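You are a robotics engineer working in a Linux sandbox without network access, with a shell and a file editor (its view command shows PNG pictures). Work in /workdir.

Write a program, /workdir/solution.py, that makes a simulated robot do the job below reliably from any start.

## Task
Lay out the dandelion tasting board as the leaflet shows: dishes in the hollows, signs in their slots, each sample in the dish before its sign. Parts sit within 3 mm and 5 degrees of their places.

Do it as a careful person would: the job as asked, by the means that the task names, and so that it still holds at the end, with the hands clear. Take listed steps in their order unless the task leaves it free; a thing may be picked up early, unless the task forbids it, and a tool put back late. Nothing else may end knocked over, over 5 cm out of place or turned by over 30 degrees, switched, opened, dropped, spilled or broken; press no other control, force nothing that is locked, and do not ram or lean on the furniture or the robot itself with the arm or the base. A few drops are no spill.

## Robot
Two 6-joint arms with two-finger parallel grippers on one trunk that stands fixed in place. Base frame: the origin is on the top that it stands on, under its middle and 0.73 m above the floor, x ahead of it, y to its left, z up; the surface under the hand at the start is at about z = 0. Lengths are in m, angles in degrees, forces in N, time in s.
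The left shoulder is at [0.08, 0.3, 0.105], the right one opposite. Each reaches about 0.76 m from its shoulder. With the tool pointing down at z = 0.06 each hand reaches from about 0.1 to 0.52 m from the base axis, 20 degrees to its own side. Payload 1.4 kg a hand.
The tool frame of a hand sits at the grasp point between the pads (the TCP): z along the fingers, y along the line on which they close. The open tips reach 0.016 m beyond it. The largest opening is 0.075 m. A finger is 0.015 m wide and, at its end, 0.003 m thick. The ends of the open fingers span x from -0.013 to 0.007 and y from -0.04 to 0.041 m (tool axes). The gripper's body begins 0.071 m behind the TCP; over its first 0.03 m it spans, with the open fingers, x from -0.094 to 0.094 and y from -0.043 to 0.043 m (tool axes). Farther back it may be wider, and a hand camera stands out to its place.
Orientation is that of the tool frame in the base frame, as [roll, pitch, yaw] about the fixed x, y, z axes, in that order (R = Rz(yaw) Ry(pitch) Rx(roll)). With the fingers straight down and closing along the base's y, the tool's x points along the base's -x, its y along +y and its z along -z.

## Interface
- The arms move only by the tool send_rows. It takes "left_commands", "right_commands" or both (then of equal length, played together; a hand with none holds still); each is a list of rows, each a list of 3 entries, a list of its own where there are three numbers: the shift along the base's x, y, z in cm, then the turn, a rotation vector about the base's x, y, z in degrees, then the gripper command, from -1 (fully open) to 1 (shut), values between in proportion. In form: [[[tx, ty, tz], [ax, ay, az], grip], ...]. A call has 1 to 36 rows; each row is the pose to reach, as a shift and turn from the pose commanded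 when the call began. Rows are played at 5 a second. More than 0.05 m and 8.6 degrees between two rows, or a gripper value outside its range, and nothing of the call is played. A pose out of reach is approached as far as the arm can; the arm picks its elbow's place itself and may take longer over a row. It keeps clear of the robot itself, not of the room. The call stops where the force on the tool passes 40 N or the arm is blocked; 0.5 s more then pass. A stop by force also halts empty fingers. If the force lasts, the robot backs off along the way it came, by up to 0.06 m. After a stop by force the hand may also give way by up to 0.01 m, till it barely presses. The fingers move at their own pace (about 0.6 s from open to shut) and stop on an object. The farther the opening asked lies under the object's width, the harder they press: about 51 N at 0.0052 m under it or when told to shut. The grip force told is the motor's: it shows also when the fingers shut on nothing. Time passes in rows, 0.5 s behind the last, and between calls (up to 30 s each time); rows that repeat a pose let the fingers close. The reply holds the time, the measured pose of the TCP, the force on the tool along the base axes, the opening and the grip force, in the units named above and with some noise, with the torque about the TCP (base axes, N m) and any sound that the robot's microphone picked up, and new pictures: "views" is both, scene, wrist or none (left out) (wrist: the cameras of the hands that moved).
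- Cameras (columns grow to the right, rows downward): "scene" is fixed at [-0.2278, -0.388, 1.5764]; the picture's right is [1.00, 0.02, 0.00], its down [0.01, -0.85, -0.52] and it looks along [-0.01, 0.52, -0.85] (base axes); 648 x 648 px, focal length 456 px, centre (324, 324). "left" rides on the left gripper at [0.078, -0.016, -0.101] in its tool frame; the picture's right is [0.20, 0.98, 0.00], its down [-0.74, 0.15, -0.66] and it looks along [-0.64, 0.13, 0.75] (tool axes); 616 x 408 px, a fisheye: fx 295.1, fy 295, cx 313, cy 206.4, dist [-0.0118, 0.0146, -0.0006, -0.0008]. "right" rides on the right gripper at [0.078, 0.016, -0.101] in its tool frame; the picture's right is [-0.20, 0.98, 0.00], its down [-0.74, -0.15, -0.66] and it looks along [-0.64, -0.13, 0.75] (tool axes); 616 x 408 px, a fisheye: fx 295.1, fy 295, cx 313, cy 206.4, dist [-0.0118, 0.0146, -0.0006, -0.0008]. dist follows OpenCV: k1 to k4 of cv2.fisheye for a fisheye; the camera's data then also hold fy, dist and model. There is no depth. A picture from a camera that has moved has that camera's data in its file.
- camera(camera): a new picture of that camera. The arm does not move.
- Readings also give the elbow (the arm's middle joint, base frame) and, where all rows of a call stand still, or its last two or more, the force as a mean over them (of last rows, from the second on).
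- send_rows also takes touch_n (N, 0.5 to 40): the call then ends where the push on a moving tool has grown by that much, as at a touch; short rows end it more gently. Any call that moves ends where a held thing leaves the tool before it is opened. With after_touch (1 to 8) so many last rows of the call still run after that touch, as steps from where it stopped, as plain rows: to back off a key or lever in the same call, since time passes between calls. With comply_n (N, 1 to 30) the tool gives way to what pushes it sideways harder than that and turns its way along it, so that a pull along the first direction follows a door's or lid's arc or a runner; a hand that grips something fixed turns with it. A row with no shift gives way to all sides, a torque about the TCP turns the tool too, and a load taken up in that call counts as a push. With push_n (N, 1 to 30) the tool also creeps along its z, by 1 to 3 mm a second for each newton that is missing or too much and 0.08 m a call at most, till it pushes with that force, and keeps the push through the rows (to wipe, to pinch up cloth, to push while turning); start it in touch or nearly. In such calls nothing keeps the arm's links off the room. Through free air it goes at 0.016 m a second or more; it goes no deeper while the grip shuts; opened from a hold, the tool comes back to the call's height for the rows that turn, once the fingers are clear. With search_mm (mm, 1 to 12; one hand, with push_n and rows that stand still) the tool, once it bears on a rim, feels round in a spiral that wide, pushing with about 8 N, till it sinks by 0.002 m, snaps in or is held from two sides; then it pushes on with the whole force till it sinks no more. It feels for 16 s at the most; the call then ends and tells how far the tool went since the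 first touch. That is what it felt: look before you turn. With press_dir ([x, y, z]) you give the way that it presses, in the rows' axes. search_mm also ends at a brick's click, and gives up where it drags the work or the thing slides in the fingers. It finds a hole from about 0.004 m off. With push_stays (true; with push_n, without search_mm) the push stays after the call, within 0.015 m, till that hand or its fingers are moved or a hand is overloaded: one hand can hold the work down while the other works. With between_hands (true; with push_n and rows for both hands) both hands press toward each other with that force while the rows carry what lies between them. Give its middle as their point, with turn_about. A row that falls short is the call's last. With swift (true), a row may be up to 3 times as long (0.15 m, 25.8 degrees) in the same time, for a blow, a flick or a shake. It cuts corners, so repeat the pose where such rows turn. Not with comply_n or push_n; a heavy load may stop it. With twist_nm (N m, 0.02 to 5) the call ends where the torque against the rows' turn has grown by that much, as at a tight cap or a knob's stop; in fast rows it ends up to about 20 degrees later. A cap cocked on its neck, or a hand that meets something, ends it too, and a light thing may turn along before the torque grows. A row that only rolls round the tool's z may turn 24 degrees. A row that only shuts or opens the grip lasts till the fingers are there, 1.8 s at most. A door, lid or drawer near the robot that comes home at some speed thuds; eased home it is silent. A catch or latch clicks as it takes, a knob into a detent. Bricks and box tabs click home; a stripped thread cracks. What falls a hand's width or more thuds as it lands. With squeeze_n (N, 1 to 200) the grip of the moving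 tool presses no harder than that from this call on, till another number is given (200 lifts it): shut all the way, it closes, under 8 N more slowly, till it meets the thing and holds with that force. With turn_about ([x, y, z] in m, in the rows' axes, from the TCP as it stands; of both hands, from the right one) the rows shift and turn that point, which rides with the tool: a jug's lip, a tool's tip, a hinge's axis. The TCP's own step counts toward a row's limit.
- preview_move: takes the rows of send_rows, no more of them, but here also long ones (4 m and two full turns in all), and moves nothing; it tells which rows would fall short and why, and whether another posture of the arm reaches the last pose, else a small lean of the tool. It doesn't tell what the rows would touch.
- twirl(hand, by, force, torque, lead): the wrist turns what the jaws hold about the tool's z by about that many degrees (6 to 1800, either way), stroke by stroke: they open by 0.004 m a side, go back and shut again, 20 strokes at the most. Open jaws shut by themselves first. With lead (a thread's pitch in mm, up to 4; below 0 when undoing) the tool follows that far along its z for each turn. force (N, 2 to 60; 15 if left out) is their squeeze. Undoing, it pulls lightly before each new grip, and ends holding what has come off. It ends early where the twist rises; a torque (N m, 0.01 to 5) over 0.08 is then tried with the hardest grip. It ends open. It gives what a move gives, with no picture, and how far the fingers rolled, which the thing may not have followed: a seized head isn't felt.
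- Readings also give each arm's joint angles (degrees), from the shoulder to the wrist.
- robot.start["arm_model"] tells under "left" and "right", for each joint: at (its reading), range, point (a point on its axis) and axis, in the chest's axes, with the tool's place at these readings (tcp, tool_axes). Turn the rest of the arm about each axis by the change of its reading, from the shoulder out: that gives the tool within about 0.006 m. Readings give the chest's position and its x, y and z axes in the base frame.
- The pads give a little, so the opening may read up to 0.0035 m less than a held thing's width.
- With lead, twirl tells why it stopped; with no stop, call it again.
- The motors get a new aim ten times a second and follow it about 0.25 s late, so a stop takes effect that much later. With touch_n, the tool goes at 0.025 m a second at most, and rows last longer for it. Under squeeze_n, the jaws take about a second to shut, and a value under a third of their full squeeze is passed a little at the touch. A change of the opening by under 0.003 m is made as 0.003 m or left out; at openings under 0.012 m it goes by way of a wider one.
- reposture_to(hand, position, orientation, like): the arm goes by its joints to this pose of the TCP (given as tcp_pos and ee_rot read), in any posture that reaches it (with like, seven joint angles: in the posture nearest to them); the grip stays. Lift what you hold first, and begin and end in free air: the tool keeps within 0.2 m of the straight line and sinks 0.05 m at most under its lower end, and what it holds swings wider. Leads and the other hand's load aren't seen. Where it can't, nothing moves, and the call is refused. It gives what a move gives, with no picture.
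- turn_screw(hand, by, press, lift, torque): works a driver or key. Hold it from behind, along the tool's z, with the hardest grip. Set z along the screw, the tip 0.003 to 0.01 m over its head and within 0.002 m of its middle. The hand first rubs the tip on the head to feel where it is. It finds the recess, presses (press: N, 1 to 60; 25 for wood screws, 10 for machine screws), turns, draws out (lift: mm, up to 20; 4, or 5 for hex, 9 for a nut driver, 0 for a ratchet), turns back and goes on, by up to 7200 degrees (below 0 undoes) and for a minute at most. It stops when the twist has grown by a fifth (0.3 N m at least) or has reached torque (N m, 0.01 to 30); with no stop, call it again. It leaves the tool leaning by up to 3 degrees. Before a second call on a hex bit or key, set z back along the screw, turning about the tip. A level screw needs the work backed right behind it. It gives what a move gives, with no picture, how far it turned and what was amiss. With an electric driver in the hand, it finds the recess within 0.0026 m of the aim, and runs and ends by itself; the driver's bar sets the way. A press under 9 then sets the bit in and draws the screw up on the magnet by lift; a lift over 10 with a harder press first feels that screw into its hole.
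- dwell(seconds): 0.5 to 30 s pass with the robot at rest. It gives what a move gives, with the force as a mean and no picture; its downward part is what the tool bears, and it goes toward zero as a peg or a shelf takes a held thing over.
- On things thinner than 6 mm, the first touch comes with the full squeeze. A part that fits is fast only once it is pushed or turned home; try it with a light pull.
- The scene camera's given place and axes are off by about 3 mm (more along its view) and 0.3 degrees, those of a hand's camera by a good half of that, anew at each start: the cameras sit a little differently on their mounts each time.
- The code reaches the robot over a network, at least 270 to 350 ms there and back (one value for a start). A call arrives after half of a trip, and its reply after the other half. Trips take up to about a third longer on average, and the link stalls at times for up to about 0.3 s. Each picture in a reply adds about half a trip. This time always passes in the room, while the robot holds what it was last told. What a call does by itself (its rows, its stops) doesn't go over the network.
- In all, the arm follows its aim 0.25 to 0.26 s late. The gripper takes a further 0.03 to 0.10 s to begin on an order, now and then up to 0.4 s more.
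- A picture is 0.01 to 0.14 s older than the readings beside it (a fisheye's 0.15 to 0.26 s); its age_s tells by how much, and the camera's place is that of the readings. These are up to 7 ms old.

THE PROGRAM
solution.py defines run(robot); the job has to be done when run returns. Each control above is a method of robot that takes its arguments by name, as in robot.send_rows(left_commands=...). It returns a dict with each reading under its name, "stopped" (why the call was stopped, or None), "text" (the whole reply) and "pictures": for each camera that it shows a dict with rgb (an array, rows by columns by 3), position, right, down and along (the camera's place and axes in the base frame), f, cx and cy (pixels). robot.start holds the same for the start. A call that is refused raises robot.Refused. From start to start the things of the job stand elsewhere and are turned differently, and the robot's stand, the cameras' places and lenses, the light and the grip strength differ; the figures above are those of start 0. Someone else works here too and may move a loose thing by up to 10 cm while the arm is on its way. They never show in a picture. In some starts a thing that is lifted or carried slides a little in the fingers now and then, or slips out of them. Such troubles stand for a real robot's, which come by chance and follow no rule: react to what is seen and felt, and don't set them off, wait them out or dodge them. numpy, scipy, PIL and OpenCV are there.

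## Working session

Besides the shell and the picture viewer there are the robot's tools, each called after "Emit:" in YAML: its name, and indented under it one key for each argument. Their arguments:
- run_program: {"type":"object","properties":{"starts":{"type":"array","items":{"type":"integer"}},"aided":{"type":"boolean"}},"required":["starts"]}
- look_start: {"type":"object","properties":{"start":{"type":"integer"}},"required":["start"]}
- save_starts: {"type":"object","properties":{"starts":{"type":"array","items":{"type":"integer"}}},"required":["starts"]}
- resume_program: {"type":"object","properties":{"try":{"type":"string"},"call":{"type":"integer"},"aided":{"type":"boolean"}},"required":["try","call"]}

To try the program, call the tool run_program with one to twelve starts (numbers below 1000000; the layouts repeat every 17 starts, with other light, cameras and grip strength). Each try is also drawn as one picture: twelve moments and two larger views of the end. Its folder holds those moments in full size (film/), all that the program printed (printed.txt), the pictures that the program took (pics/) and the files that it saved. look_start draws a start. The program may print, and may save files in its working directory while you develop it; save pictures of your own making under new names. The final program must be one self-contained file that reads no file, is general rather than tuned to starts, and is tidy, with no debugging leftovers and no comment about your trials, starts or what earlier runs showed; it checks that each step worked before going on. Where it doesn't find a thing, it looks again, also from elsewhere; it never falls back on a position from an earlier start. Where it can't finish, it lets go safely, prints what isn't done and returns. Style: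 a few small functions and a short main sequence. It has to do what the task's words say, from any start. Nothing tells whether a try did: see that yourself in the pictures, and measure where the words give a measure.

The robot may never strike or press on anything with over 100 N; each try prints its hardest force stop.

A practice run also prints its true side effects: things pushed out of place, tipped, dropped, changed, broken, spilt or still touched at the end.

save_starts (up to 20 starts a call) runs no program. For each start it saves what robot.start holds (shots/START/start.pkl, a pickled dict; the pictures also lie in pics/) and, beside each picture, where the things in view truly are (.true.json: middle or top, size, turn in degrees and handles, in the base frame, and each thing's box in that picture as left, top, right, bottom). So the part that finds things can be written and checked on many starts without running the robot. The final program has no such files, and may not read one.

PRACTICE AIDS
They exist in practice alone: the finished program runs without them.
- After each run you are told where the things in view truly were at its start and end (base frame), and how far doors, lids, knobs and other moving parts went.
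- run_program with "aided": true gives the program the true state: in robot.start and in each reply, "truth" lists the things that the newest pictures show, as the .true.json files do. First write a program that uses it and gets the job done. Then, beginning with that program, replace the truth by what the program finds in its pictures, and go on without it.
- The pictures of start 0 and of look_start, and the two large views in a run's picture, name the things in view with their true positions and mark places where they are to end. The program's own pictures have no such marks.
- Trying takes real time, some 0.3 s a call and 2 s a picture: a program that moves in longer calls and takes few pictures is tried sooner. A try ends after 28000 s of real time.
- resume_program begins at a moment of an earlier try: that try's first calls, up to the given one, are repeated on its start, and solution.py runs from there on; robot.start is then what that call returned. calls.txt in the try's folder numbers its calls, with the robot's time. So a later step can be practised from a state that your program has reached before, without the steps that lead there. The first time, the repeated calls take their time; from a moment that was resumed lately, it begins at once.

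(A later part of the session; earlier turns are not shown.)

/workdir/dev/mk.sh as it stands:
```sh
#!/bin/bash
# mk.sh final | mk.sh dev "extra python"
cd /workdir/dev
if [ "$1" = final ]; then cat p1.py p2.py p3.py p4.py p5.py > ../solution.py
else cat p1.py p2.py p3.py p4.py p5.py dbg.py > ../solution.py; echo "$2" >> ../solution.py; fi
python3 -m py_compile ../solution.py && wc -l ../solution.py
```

```bash
cd /workdir/dev; wc -l p*.py dbg.py mk.sh; cat p1.py
```

```text
  255 p1.py
  355 p2.py
  163 p3.py
  256 p4.py
  278 p4_old.py
  243 p5.py
   68 dbg.py
    6 mk.sh
 1624 total
"""Lay out the dandelion tasting board with the left arm and the camera on its wrist.

Lengths are in metres and poses are 4x4 matrices. The world frame lies on the table.
A thing's own frame lies under its middle, with x pointing away from the robot once
the thing is in its place.
"""
import collections
import contextlib
import copy
import functools
import itertools

import cv2
import numpy as np
from scipy.ndimage import gaussian_filter1d
from scipy.optimize import least_squares
from scipy.spatial import ConvexHull
from scipy.spatial.transform import Rotation

inv, norm, rad = np.linalg.inv, np.linalg.norm, np.radians
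MM = 0.001


class Trouble(Exception):
    """A step did not work out; the table has to be looked over again."""


# ---------------------------------------------------------------- poses

def shift(x=0.0, y=0.0, z=0.0):
    pose = np.eye(4)
    pose[:3, 3] = x, y, z
    return pose


def turn(axis, angle):
    """Turn about the x, y or z axis (0, 1, 2) by an angle in radians."""
    pose, i, j = np.eye(4), (axis + 1) % 3, (axis + 2) % 3
    pose[i, i] = pose[j, j] = np.cos(angle)
    pose[j, i], pose[i, j] = np.sin(angle), -np.sin(angle)
    return pose


def placed(x, y, z=0.0, yaw=0.0):
    return shift(x, y, z) @ turn(2, rad(yaw))


def pointing(tilt=0.0, lean=0.0):
    """Fingers down and closing along y, their tips tilted ahead and leaning to the left."""
    return turn(0, rad(lean)) @ turn(1, np.pi - rad(tilt))


def to_pose(step):
    pose = shift(*step[:3])
    pose[:3, :3] = cv2.Rodrigues(np.array(step[3:6], float))[0]
    return pose


def to_step(pose):
    return np.r_[pose[:3, 3], Rotation.from_matrix(pose[:3, :3]).as_rotvec()]


def apply(pose, points):
    return np.asarray(points) @ pose[:3, :3].T + pose[:3, 3]


def heading(pose):
    return np.degrees(np.arctan2(pose[1, 0], pose[0, 0]))


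def level(pose, z=0.0):
    return placed(*pose[:2, 3], z, heading(pose))


def apart(a, b):
    """Distance and angle (degrees) between two poses."""
    step = to_step(inv(a) @ b)
    return norm(step[:3]), np.degrees(norm(step[3:]))


def between(a, b, share):
    turned = to_pose(share * to_step(inv(a) @ b))
    return shift(*(share * (b - a)[:3, 3])) @ a @ shift(*-turned[:3, 3]) @ turned


# ---------------------------------------------------------------- arm

BASE = np.array([0.06, 0.3, 0.105])
SHOULDER, UPPER_ARM, FOREARM, WRIST = 0.02, 0.264, (-0.06, 0, 0.245), 0.0741
HAND = np.array([0.044, 0, 0.1661])
LOWEST, HIGHEST = rad([-140, -83, 27, -83, 8, -112]), rad([165, 113, 170, 83, 172, 112])
WIDEST = 0.075
BACKLASH = rad(0.18)
SHAKE = rad([1, 1, -1, 1, 1, -1])  # turns every joint, yet hardly moves the fingertips


def forward(q):
    """Tool pose for six joint angles."""
    return (shift(*BASE) @ turn(2, -q[0]) @ shift(SHOULDER) @ turn(1, q[1]) @ shift(z=UPPER_ARM)
            @ turn(1, q[2]) @ shift(*FOREARM) @ turn(1, q[3]) @ shift(z=WRIST)
            @ turn(0, np.pi / 2 - q[4]) @ turn(2, -q[5]) @ shift(*HAND))


def inverse(pose):
    """Joint angles for a tool pose; the elbow comes out straight where the pose is too far."""
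    wrist = pose[:3, 3] - pose[:3, :3] @ HAND - BASE
    azimuth = np.arctan2(wrist[1], wrist[0])
    m = turn(2, -azimuth) @ pose
    pitch = np.arctan2(m[0, 2], m[2, 2]) % (2 * np.pi)
    out = np.hypot(wrist[0], wrist[1]) - SHOULDER - WRIST * np.sin(pitch)
    up = wrist[2] - WRIST * np.cos(pitch)
    lower, crook = norm(FOREARM), np.arctan2(-FOREARM[0], FOREARM[2])
    bend = np.arccos(np.clip((out**2 + up**2 - UPPER_ARM**2 - lower**2) / (2 * UPPER_ARM * lower), -1, 1))
    lift = np.arctan2(out, up) - np.arctan2(lower * np.sin(bend), UPPER_ARM + lower * np.cos(bend))
    return np.array([-azimuth, lift, bend + crook, pitch - lift - bend - crook,
                     np.pi / 2 + np.arcsin(np.clip(m[1, 2], -1, 1)), -np.arctan2(m[1, 0], m[1, 1])])


def row_count(a, b):
    """How many rows it takes from one set of joint angles to another."""
    distance, angle = apart(forward(a), forward(b))
    return int(max(distance / 0.04, angle / 7)) + 1


def tool_reading(reply):
    pose = shift(*reply['left_tcp_pos'])
    pose[:3, :3] = Rotation.from_euler('xyz', reply['left_ee_rot'], degrees=True).as_matrix()
    return pose


class Arm:
    """The left arm. It takes true poses: its calibration turns them into joint readings."""

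    def __init__(self, robot):
        self.robot, self.reply = robot, robot.start
        view = robot.start['pictures']['left']
        camera = shift(*view['position'])
        camera[:3, :3] = Rotation.from_matrix(np.c_[view['right'], view['down'], view['along']]).as_matrix()
        self.given_mount = inv(tool_reading(self.reply)) @ camera
        self.aim = self.sent = self.first_joints = self.joints()
        self.sag = np.zeros(6)  # how far each joint has to be told beyond its aim
        self.gap, self.squeeze, self.slack = WIDEST, 20, 0.0
        self.set_errors(np.zeros(18))

    def set_errors(self, errors):
        """Errors of the six joint readings, of the arm's stand and of the camera's mount."""
        self.errors, self.offsets = errors, errors[:6]
        drift = forward(self.first_joints) - forward(self.first_joints + self.offsets)
        self.stand = to_pose(errors[6:12]) @ shift(*drift[:3, 3])
        self.from_world = inv(self.stand)
        self.mount = to_pose(errors[12:]) @ self.given_mount

    def joints(self):
        return inverse(tool_reading(self.reply))

    def opening(self):
        return self.reply['left_opening']

    def pose_at(self, q):
        return self.stand @ forward(q + self.offsets)

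    def joints_for(self, pose):
        return inverse(self.from_world @ pose) - self.offsets

    def true_joints(self):
        return self.joints() + [self.slack, 0, 0, 0, 0, 0]

    def pose(self):
        return self.pose_at(self.true_joints())

    def reaches(self, pose, spare=0.0):
        q = self.joints_for(pose)
        return bool(np.all(q > LOWEST + rad(spare)) and np.all(q < HIGHEST - rad(spare)))

    def rows(self, path):
        """Joint angles as rows for the robot."""
        origin, grip = forward(self.sent), float(np.clip(1 - 2 * self.gap / WIDEST, -1, 1))
        return [[(100 * (pose - origin)[:3, 3]).tolist(), np.degrees(to_step(pose @ inv(origin))[3:]).tolist(), grip]
                for pose in map(forward, path)]

    def allows(self, poses, gap):
        """Whether the robot's check against its own body lets the hand, so far open, go through these poses."""
        if gap != self.gap:
            self.grip(gap)
        path = [self.joints_for(pose) for pose in poses]
        rows = self.rows(list(np.linspace(self.aim, path[0], 7)[1:]) + path[1:])
        return 'fall short' not in self.robot.preview_move(left_commands=rows)['text']

    def play(self, path, view=False):
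        """Move through a list of joint angles."""
        stops = [self.sent] + [np.clip(q + self.sag, LOWEST - rad(1), HIGHEST + rad(1)) for q in path]
        orders = np.vstack([np.linspace(a, b, row_count(a, b) + 1)[1:] for a, b in zip(stops, stops[1:])])
        swung = [step for step in np.diff(stops, axis=0)[:, 0] if abs(step) > 2 * BACKLASH]
        self.slack = -BACKLASH * np.sign(swung[-1]) if swung else self.slack
        while len(orders):
            chunk, orders = orders[:36], orders[36:]
            shown = 'wrist' if view and not len(orders) else 'none'
            self.reply = self.robot.send_rows(left_commands=self.rows(chunk), views=shown, squeeze_n=self.squeeze)
            self.sent = chunk[-1]
            if self.reply['stopped']:
                self.aim = self.sent = self.joints()
                raise Trouble(self.reply['stopped'])
            if 'out of reach' in self.reply['text']:
                self.aim, self.sent = self.joints(), self.joints() + self.sag
                raise Trouble('the arm is in its own way')
        self.aim = path[-1]

    def rows_along(self, course, pace):
        """Joint angles along course(0..1), easing in and out, about `pace` apart at most."""
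        poses = [forward(course(share)) for share in np.linspace(0, 1, 9)]
        steps = np.array([apart(a, b) for a, b in zip(poses, poses[1:])])
        count = int(8 * np.pi / 2 * max(steps[:, 0].max() / pace, steps[:, 1].max() / 6)) + 1
        return [course(0.5 - 0.5 * np.cos(np.pi * k / count)) for k in range(1, count + 1)]

    def line_to(self, goal, pace):
        if not self.reaches(goal, -1):
            raise Trouble('the arm does not reach that far')
        start = self.pose_at(self.aim)
        return self.rows_along(lambda share: self.joints_for(between(start, goal, share)), pace)

    def slide(self, goal, pace=0.012):
        """Go to a pose along a straight line."""
        self.play(self.line_to(goal, pace))

    def swing(self, *goals):
        """Go through poses by the joints, and take a picture at the last."""
        stops = [self.aim] + [self.joints_for(goal) for goal in goals]
        path = [q for a, b in zip(stops, stops[1:]) for q in self.rows_along(lambda share: a + share * (b - a), 0.03)]
        self.play(path + stops[-1:] * 4, view=True)
        return Picture(self)

    def settle(self, goal, learn=0.6, pace=0.012):
        """Slide to a pose, shake off the joints' friction and take a picture.

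        The share `learn` of what the joints then lack is made up for in later moves. A share
        under 1 is for moves that may end on something, and is kept from making the arm press.
        """
        path = self.line_to(goal, pace)
        self.play(path + [path[-1] + SHAKE * k / 10 * (-1)**k for k in range(10, -1, -1)] + path[-1:], view=True)
        most = rad(2.5 if learn == 1 else 0.25)
        self.sag = np.clip(self.sag + np.clip(learn * (self.aim - self.joints()), -most, most), -rad(2.5), rad(2.5))
        self.slack = 0.0
        return Picture(self)

    def held_up(self):
        """How far the hand has stayed above its aim."""
        return (self.pose() - self.pose_at(self.aim))[2, 3]

    def grip(self, gap, squeeze=20):
        self.gap, self.squeeze = gap, squeeze
        self.play([self.aim] * 6)

    def look(self):
        self.play([self.aim], view=True)
        return Picture(self)
```

```bash
cd /workdir/dev; cat p2.py
```

```text
# ---------------------------------------------------------------- what the things look like

# Colours as (log R/G, log B/G), measured against the grey of the gripper.
COLOURS = {
    'grey': [(0, 0)], 'table': [(0.07, -0.16), (0.03, -0.11), (0.11, -0.21)],
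    'wood': [(0.19, -0.16), (0.24, -0.22)], 'brick': [(0.35, -0.15)],
    'root': [(0.18, -0.29), (0.23, -0.37)], 'sprig': [(-0.3, -0.58), (-0.38, -0.8), (-0.5, -1.2)],
    'lettuce': [(-0.05, -0.16), (-0.09, -0.33), (-0.17, -0.55), (-0.23, -0.85)],
    'bloom': [(0.02, -0.75), (0.07, -1.1), (0.13, -1.5)], 'yellow': [(0.2, -1.1), (0.18, -0.85)],
    'red': [(0.72, -0.09), (0.55, -0.07)], 'green': [(-0.41, -0.37)], 'blue': [(-0.32, 0.38)],
}
BOARD_TOP, HOLLOW_FLOOR, SLOT_FLOOR = 0.026, 0.020, 0.010
DISH_FLOOR = HOLLOW_FLOOR + 0.004
HOLLOW_X, SLOT_X = -0.018, 0.0616
ROWS = {'root': -0.12, 'bloom': -0.04, 'sprig': 0.04, 'lettuce': 0.12}


def grid(xs, ys, zs):
    """Every point with these coordinates, which are given in millimetres."""
    return np.array(list(itertools.product(xs, ys, zs))) * MM


def ring(half_x, half_y, z, corner=0.0):
    """Corners of a level rounded rectangle, given in millimetres, anticlockwise."""
    angles = rad([0, 45, 90] if corner else [0])
    return MM * np.array([(sx * (half_x - corner) + corner * np.cos(a + k * np.pi / 2),
                           sy * (half_y - corner) + corner * np.sin(a + k * np.pi / 2), z)
                          for k, (sx, sy) in enumerate([(1, 1), (-1, 1), (-1, -1), (1, -1)]) for a in angles])


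def spindle(sections, squash):
    """Body along x through oval sections (x, y, z, half width), given in millimetres."""
    return MM * np.array([(x, y + r * np.cos(a), z + squash * r * np.sin(a))
                          for x, y, z, r in sections for a in rad(np.arange(0, 360, 30))])


def dots(starts, ends, spacing):
    """Evenly spread points on segments, and the segments' directions there."""
    lengths = norm(ends - starts, axis=1)
    marks = np.arange(spacing / 2, lengths.sum(), spacing)
    index = np.searchsorted(np.cumsum(lengths), marks)
    ways = ((ends - starts) / lengths[:, None])[index]
    return ends[index] - ways * (np.cumsum(lengths)[index] - marks)[:, None], ways


def around(corners, spacing=4 * MM):
    return dots(corners, np.roll(corners, -1, axis=0), spacing)


class Shape:
    """Convex parts of one colour, lines with the bright side on their left, and a search pattern."""

    def __init__(self, colour, parts, inside=(), outside=(), lines=(), spacing=2 * MM, ragged=2):
        self.colour, self.spacing, self.ragged = colour, spacing, ragged
        self.parts = [ConvexHull(part) for part in parts]
        self.lines = [np.hstack(around(line, step)) for line, step in lines]
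        self.inside, self.outside = np.array(inside), np.array(outside)
        self.corners = np.vstack(parts)
        self.low, self.high = self.corners.min(0), self.corners.max(0)
        self.bulk = 10 * MM if colour == 'sprig' else 0  # where along x the search pattern lies

    def crossed(self, eye, points, margin=0.0):
        """For each part: how far toward each point a ray from the eye enters it (inf: never)."""
        entries = []
        for part in self.parts:
            planes = part.equations
            slope = (points - eye) @ planes[:, :3].T
            hit = (margin - planes[:, :3] @ eye - planes[:, 3]) / np.where(slope == 0, 1e-12, slope)
            enter, leave = np.where(slope < 0, hit, 0).max(1), np.where(slope >= 0, hit, np.inf).min(1)
            entries.append(np.where(enter < leave, enter, np.inf))
        return np.array(entries)

    def showing(self, planes, eye):
        return planes @ np.r_[eye, 1] > 0

    def outline(self, eye):
        """Points of the silhouette seen from the eye, with directions that leave it on their left."""
        found = []
        for number, part in enumerate(self.parts):
            facing = self.showing(part.equations, eye)
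            face, corner = np.nonzero(facing[:, None] & ~facing[part.neighbors])
            a, b = (part.points[part.simplices[face, (corner + k) % 3]] for k in (1, 2))
            points, ways = dots(a, b, self.spacing)
            ways *= np.sign(np.sum(np.cross(ways, part.points.mean(0) - points) * (eye - points), 1))[:, None]
            covered = np.isfinite(np.delete(self.crossed(eye, points, -0.3 * MM), number, 0)).any(0)
            found.append(np.c_[points, ways][~covered])
        return np.vstack(found)

    def marks(self, eye):
        """Groups of edge marks as seen from the eye, each with the feature that rises across them."""
        return [(line, 'light') for line in self.lines] + [(self.outline(eye), self.colour)]


class Board(Shape):
    """Told by its hollows, its slots and the edges of its top; its sides mirror the table."""

    def outline(self, eye):
        marks = super().outline(eye)
        return marks[marks[:, 2] > BOARD_TOP - MM]


class Dish(Shape):
    """Four bright walls, told by their silhouette and by the rim where it hides the floor."""

    def __init__(self):
        walls = [grid((a, b), (-24, 24), (0, 22)) for a, b in ((-52, -48), (48, 52))]
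        walls += [grid((-50, 50), (a, b), (0, 22)) for a, b in ((-26, -22), (22, 26))]
        super().__init__(None, walls, around(ring(50.8, 24.8, 22, 6))[0],
                         np.r_[around(ring(57, 31, 22, 9))[0], around(ring(45, 19, 22, 3))[0]],
                         [(ring(49.5, 23.5, 22, 4.5)[::-1], 2 * MM)])
        self.body = Shape(None, [np.r_[ring(52, 26, 0, 7), ring(52, 26, 22, 7)]])

    def marks(self, eye):
        rim = self.lines[0]
        hiding = np.cross(rim[:, 3:], eye - rim[:, :3])[:, 2] > 0
        return [(self.body.outline(eye), 'light')] + [(rim[hiding], 'light')] * int(hiding.any())


class Sample(Shape):
    def __init__(self, colour, bodies, half_width, middle, ragged=2):
        length = np.abs(np.vstack(bodies)[:, 0]).max() / MM
        inside = around(ring(length - 9, half_width - 7, middle, min(half_width - 8, 9)))[0]
        outside = around(ring(length + 9, half_width + 11, middle, half_width + 5))[0]
        super().__init__(colour, bodies, inside, outside, ragged=ragged)


class Root(Sample):
    """Its cut ends are pale, so the colour of the bark ends at their upper edges."""

    def showing(self, planes, eye):
        return super().showing(planes, eye) & (np.abs(planes[:, 0]) < 0.99)


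class Lettuce(Sample):
    """Its pale half is told by brightness and its green half by colour."""

    def marks(self, eye):
        marks = self.outline(eye)
        return [(marks[marks[:, 0] < 0], 'light'), (marks[marks[:, 0] >= 0], self.colour)]


def sign_shape(colour):
    parts = [grid((-3, 3), (-23, 23), (38, 64)), grid((-3, 3), (-7, 7), (0, 45))]
    inside = np.r_[grid([0], range(-18, 19, 6), (41, 61)), grid([0], (-19, 19), [51]), grid([0], [0], [26])]
    outside = np.r_[grid([0], (-30, 30), (41, 51, 61)), grid([0], (-16, 16), [26]), grid([0], (-15, 0, 15), [78])]
    return Shape(colour, parts, inside, outside, spacing=1.2 * MM)


def finger(side, gap, sections):
    return np.array([(x, side * (gap / 2 / MM + y), z) for z, far, near, thick in sections
                     for x in (far, near) for y in (0, thick)]) * MM


# Sections of a finger in the tool frame: z, far x, near x, thickness.
FINGER = [(16, -7, 6, 2.5), (-11, -27, 7, 6.5), (-53, -42, 6.5, 24.5), (-70, -48, 7, 27)]
ROOT = [(-43, 1, 13.4, 10), (-25, 1.9, 10.6, 9.4), (-11, 0.8, 10.7, 9.2), (4, -1.8, 10.2, 8.6), (19.5, -4.1, 9.8, 8.2),
        (42.3, -3.2, 9.5, 7.3)]
SPRIG = [(-31, 0, 8, 2), (-21, -0.6, 7, 6.8), (-10.4, -1.1, 8.3, 9.6), (6.8, -0.9, 9, 14.7), (19.4, 0.3, 9.3, 14.6),
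         (34, 0.9, 7, 12.6), (40.7, 2.8, 9, 6.4)]
LETTUCE = [(-41, -0.9, 10.2, 7.5), (-26.3, -1, 13.7, 13.1), (-4.7, -1.2, 14.9, 16.2), (5, -0.9, 16, 17.3),
           (23, -0.5, 15.2, 15), (31.3, -0.8, 14.2, 12.8), (42.6, 0.2, 11.2, 4.8)]
HOLES = [(ring(53, 27.3, 26)[::-1] + (HOLLOW_X, y, 0), 5 * MM) for y in ROWS.values()]
SLOTS = [(ring(3.5, 7.5, 26)[::-1] + (SLOT_X, y, 0), 1.5 * MM) for y in ROWS.values()]

BOARD = Board('wood', [grid((-85, 85), (-170, 170), (0, 26))], around(ring(76, 160, 26), 0.01)[0],
              around(ring(112, 190, 26), 0.01)[0], HOLES + SLOTS, spacing=5 * MM)
DISH = Dish()
SIGNS = {'root': sign_shape('red'), 'bloom': sign_shape('yellow'),
         'sprig': sign_shape('green'), 'lettuce': sign_shape('blue')}
SAMPLES = {
    'sprig': Sample('sprig', [spindle(SPRIG[:3], 0.6), spindle(SPRIG[2:], 0.6)], 14, 10, 5),
    'lettuce': Lettuce('lettuce', [spindle(LETTUCE, 0.93)], 17, 14),
    'root': Root('root', [spindle(ROOT[k:k + 2], 0.89) for k in range(5)], 11, 10),
    'bloom': Sample('bloom', [np.vstack([ring(r + 0.1, r + 0.1, z, r) for r, z in ((12, 3), (21, 14.5), (13, 18))])],
                          20, 11, 6),
}


class Thing:
    """A shape at a pose. A part of the set also has a kind and a place in the board's frame."""

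    def __init__(self, name, shape, pose=None, kind=None, place=None):
        self.name, self.shape, self.pose, self.kind, self.place = name, shape, pose, kind, place

    def covers(self, pose):
        """Whether a pose lies over or under this thing."""
        return bool(np.all(np.abs(apply(inv(self.pose), pose[:3, 3]))[:2] < self.shape.high[:2]))


# ---------------------------------------------------------------- pictures

def read(image, pixels):
    pixels = pixels.astype(np.float32)
    return cv2.remap(image, pixels[..., 0], pixels[..., 1], cv2.INTER_LINEAR)


class Picture:
    """The arm's newest wrist picture."""

    def __init__(self, arm):
        self.arm, self.joints, self.view = arm, arm.true_joints(), arm.reply['pictures']['left']
        self.rgb = cv2.GaussianBlur(self.view['rgb'].astype(np.float32), (0, 0), 0.6) + 4
        tint = np.log(self.rgb[..., ::2] / self.rgb[..., 1:2])
        self.tint = tint - np.median(tint[360:400, 220:400], axis=(0, 1))
        self.tint[..., 1] = np.maximum(self.tint[..., 1], -1.5)
        self.features = {'light': np.log(self.rgb.mean(2))}
        self.free = self.free_of_gripper(arm.opening())

    def camera(self):
        return self.arm.pose_at(self.joints) @ self.arm.mount

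    def pixels(self, points):
        """Where points in the camera's frame show."""
        view, off = self.view, np.maximum(np.hypot(points[..., 0], points[..., 1]), 1e-9)
        angle = np.arctan2(off, points[..., 2])
        bent = angle * np.polyval([*view['dist'][::-1], 1], np.minimum(angle, 1.3)**2)
        return points[..., :2] * (bent / off)[..., None] * (view['f'], view['fy']) + (view['cx'], view['cy'])

    def free_of_gripper(self, gap):
        free = np.zeros(self.rgb.shape[:2], np.uint8)
        cv2.circle(free, (round(self.view['cx']), round(self.view['cy'])), 318, 1, -1)
        free[315:, 100:500] = free[:1] = free[-1:] = free[:, :1] = free[:, -1:] = 0
        for side, k in itertools.product((-1, 1), range(len(FINGER) - 1)):
            spots = self.pixels(apply(inv(self.arm.mount), finger(side, gap, FINGER[k:k + 2])))
            cv2.fillConvexPoly(free, cv2.convexHull(spots.round().astype(np.int32)), 0)
        return cv2.erode(free, np.ones((5, 5), np.uint8)).astype(np.float32)

    def feature(self, name):
        """Brightness ('light'), thin bright lines (None), or likeness to a colour from 0 to 1."""
        if name not in self.features:
            if name is None:
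                ridges = cv2.morphologyEx(self.features['light'], cv2.MORPH_TOPHAT, np.ones((11, 11)))
                plain = norm(self.tint - COLOURS['table'][1], axis=2) < 0.12
                self.features[name] = np.clip(ridges / 0.3, 0, 1) * plain
            else:
                def distance(tints):
                    return np.min([cv2.magnitude(self.tint[..., 0] - u, 0.7 * (self.tint[..., 1] - v))
                                   for u, v in tints], axis=0)
                other = distance([t for key, tints in COLOURS.items() if key != name for t in tints])
                self.features[name] = np.clip(2 * other / (other + distance(COLOURS[name])) - 0.5, 0, 1)
        return self.features[name]


def search(pictures, shape, height, centre, radius, count=1):
    """The best (score, pose) matches of a shape that stands at this height near the centre."""
    cell = (5 if shape is BOARD else 2) * MM
    probes = np.r_[shape.inside, shape.outside]
    weights = np.r_[np.full(len(shape.inside), 1 / len(shape.inside)),
                    np.full(len(shape.outside), -1 / len(shape.outside))]
    size = int(norm(probes[:, :2], axis=1).max() / cell) + 2
    span = np.arange(-int(radius / cell) - size, int(radius / cell) + size + 1) * cell
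    xs, ys = np.meshgrid(centre[0] + span, centre[1] + span)
    layers = {z: top_view(pictures, shape.colour, np.dstack([xs, ys, np.full_like(xs, height + z)]))
              for z in np.unique(probes[:, 2])}
    yaws, scores = np.arange(-90, 90, 6 if shape in (BOARD, DISH) else 12), []
    for yaw in yaws:
        cells = np.round(apply(placed(0, 0, 0, yaw), probes)[:, :2] / cell).astype(int) + size
        score = 0
        for z, layer in layers.items():
            kernel, own = np.zeros((2 * size + 1,) * 2, np.float32), probes[:, 2] == z
            np.add.at(kernel, (cells[own, 1], cells[own, 0]), weights[own])
            score = score + cv2.filter2D(layer, -1, kernel, borderType=cv2.BORDER_CONSTANT)
        scores.append(score)
    best, which = np.max(scores, 0), np.argmax(scores, 0)
    best[np.hypot(xs - centre[0], ys - centre[1]) > radius] = -1
    found = []
    for _ in range(count):
        at = np.unravel_index(best.argmax(), best.shape)
        found.append((best[at], placed(xs[at], ys[at], height, yaws[which[at]])))
        best[np.hypot(xs - xs[at], ys - ys[at]) < 0.05] = -1
    return found


def top_view(pictures, feature, points):
    """A feature (less one half) at points of the world, blended from all pictures that show them."""
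    total, weight = 0, 1e-9
    for picture in pictures:
        local = apply(inv(picture.camera()), points)
        pixels = picture.pixels(local)
        trust = read(picture.free, pixels) / (np.sum(local**2, -1) / 0.04)**3
        total, weight = total + trust * (read(picture.feature(feature), pixels) - 0.5), weight + trust
    return cv2.GaussianBlur((total / weight).astype(np.float32), (0, 0), 0.6)


def find_edges(picture, marks, feature, to_camera, reach):
    """Look for an edge across each mark (point and direction), up to `reach` pixels away.

    Gives the pixels found, the normals and a weight: 0 for no edge, -1 where the view is blocked.
    """
    at = picture.pixels(apply(to_camera, marks[:, :3]))
    way = picture.pixels(apply(to_camera, marks[:, :3] + 1e-4 * marks[:, 3:])) - at
    normals = way[:, ::-1] * (1, -1) / norm(way, axis=1)[:, None]
    steps = np.arange(-reach - 3, reach + 3.1, 0.5)
    across = at[:, None] + steps[:, None] * normals[:, None]
    profile, free = read(picture.feature(feature), across), read(picture.free, across) > 0.99
    rise = (profile[:, 8:-4] - profile[:, 4:-8]) * (free[:, 8:-4] & free[:, 4:-8])
    rise = gaussian_filter1d(rise, 0.8, axis=0) / (0.25 if feature == 'light' else 0.6)
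    peak = np.argmax(rise * np.exp(-0.5 * (steps[6:-6] / (0.8 * reach))**2), axis=1)
    rows = np.arange(len(marks))[:, None]
    strength = rise[rows[:, 0], peak]
    # The edge lies where the colour is halfway between those on its two sides.
    half = 3 if feature == 'light' else 5
    colours = read(picture.rgb, across[rows, peak[:, None] + 6 + np.arange(-half, half + 1)])
    change = colours[:, -1:] - colours[:, :1]
    share = np.sum((colours - colours[:, :1]) * change, 2) / np.maximum(np.sum(change**2, 2), 1)
    offset = steps[peak + 6] + 0.5 * (half + 0.5 - np.clip(share, 0, 1).sum(1))
    weight = np.where(free[:, len(steps) // 2], np.minimum(strength, 1) * (strength > 0.25), -1)
    return at + offset[:, None] * normals, normals, weight


def measure(picture, shape, pose, others, reach):
    """The marks of a shape that the camera can see, and the edges found near them."""
    camera = picture.camera()
    groups = shape.marks(apply(inv(pose), camera[:3, 3]))
    points = np.vstack([marks[:, :3] for marks, _ in groups])
    pixels, normals, weights = map(np.concatenate, zip(*(
        find_edges(picture, marks, feature, inv(camera) @ pose, reach) for marks, feature in groups)))
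    for other in others:
        local = inv(other.pose)
        margin = (-1 if other.shape is BOARD else 2.5 if shape is BOARD else 1) * MM
        entry = other.shape.crossed(apply(local, camera[:3, 3]), apply(local @ pose, points), margin)
        weights[(entry < 1).any(0)] = -1
    seen = weights >= 0
    return points[seen], pixels[seen], normals[seen], weights[seen]


Fit = collections.namedtuple('Fit', 'pose support count information')


def fit(picture, shape, pose, spread, others=(), reaches=(12, 8, 5, 3, 2), pivot=(0, 0, 0)):
    """Move a shape until its edges lie on those in the picture.

    `spread` says how far off the given pose may be: millimetres along its axes, then degrees
    about them, through the pivot.
    """
    def moved(step):
        return pose @ shift(*pivot) @ to_pose(step) @ inv(shift(*pivot))

    spread = np.r_[MM * np.array(spread[:3]), rad(spread[3:])]
    from_world, step = inv(picture.camera()), np.zeros(6)
    for reach in np.maximum(reaches, shape.ragged):
        points, pixels, normals, weights = measure(picture, shape, moved(step), others, reach)
        if len(points) < 20:
            return Fit(pose, 0.0, 0, np.zeros((6, 6)))
        for _ in range(4):
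            misses = [np.sum((picture.pixels(apply(from_world @ moved(step + d), points)) - pixels) * normals, 1)
                      for d in np.r_[np.zeros((1, 6)), 1e-5 * np.eye(6)]]
            miss, slopes = misses[0], (np.array(misses[1:]) - misses[0]) / 1e-5
            weighted = slopes * weights / shape.ragged**2 / (1 + (miss / max(0.8 * reach, 1.5))**2)**2
            information = weighted @ slopes.T
            step -= np.linalg.solve(information + np.diag(spread**-2.0), weighted @ miss + step / spread**2)
    agree = (weights > 0) & (np.abs(miss) < 0.75 * reach)
    return Fit(moved(step), agree.mean(), agree.sum(), information)
```

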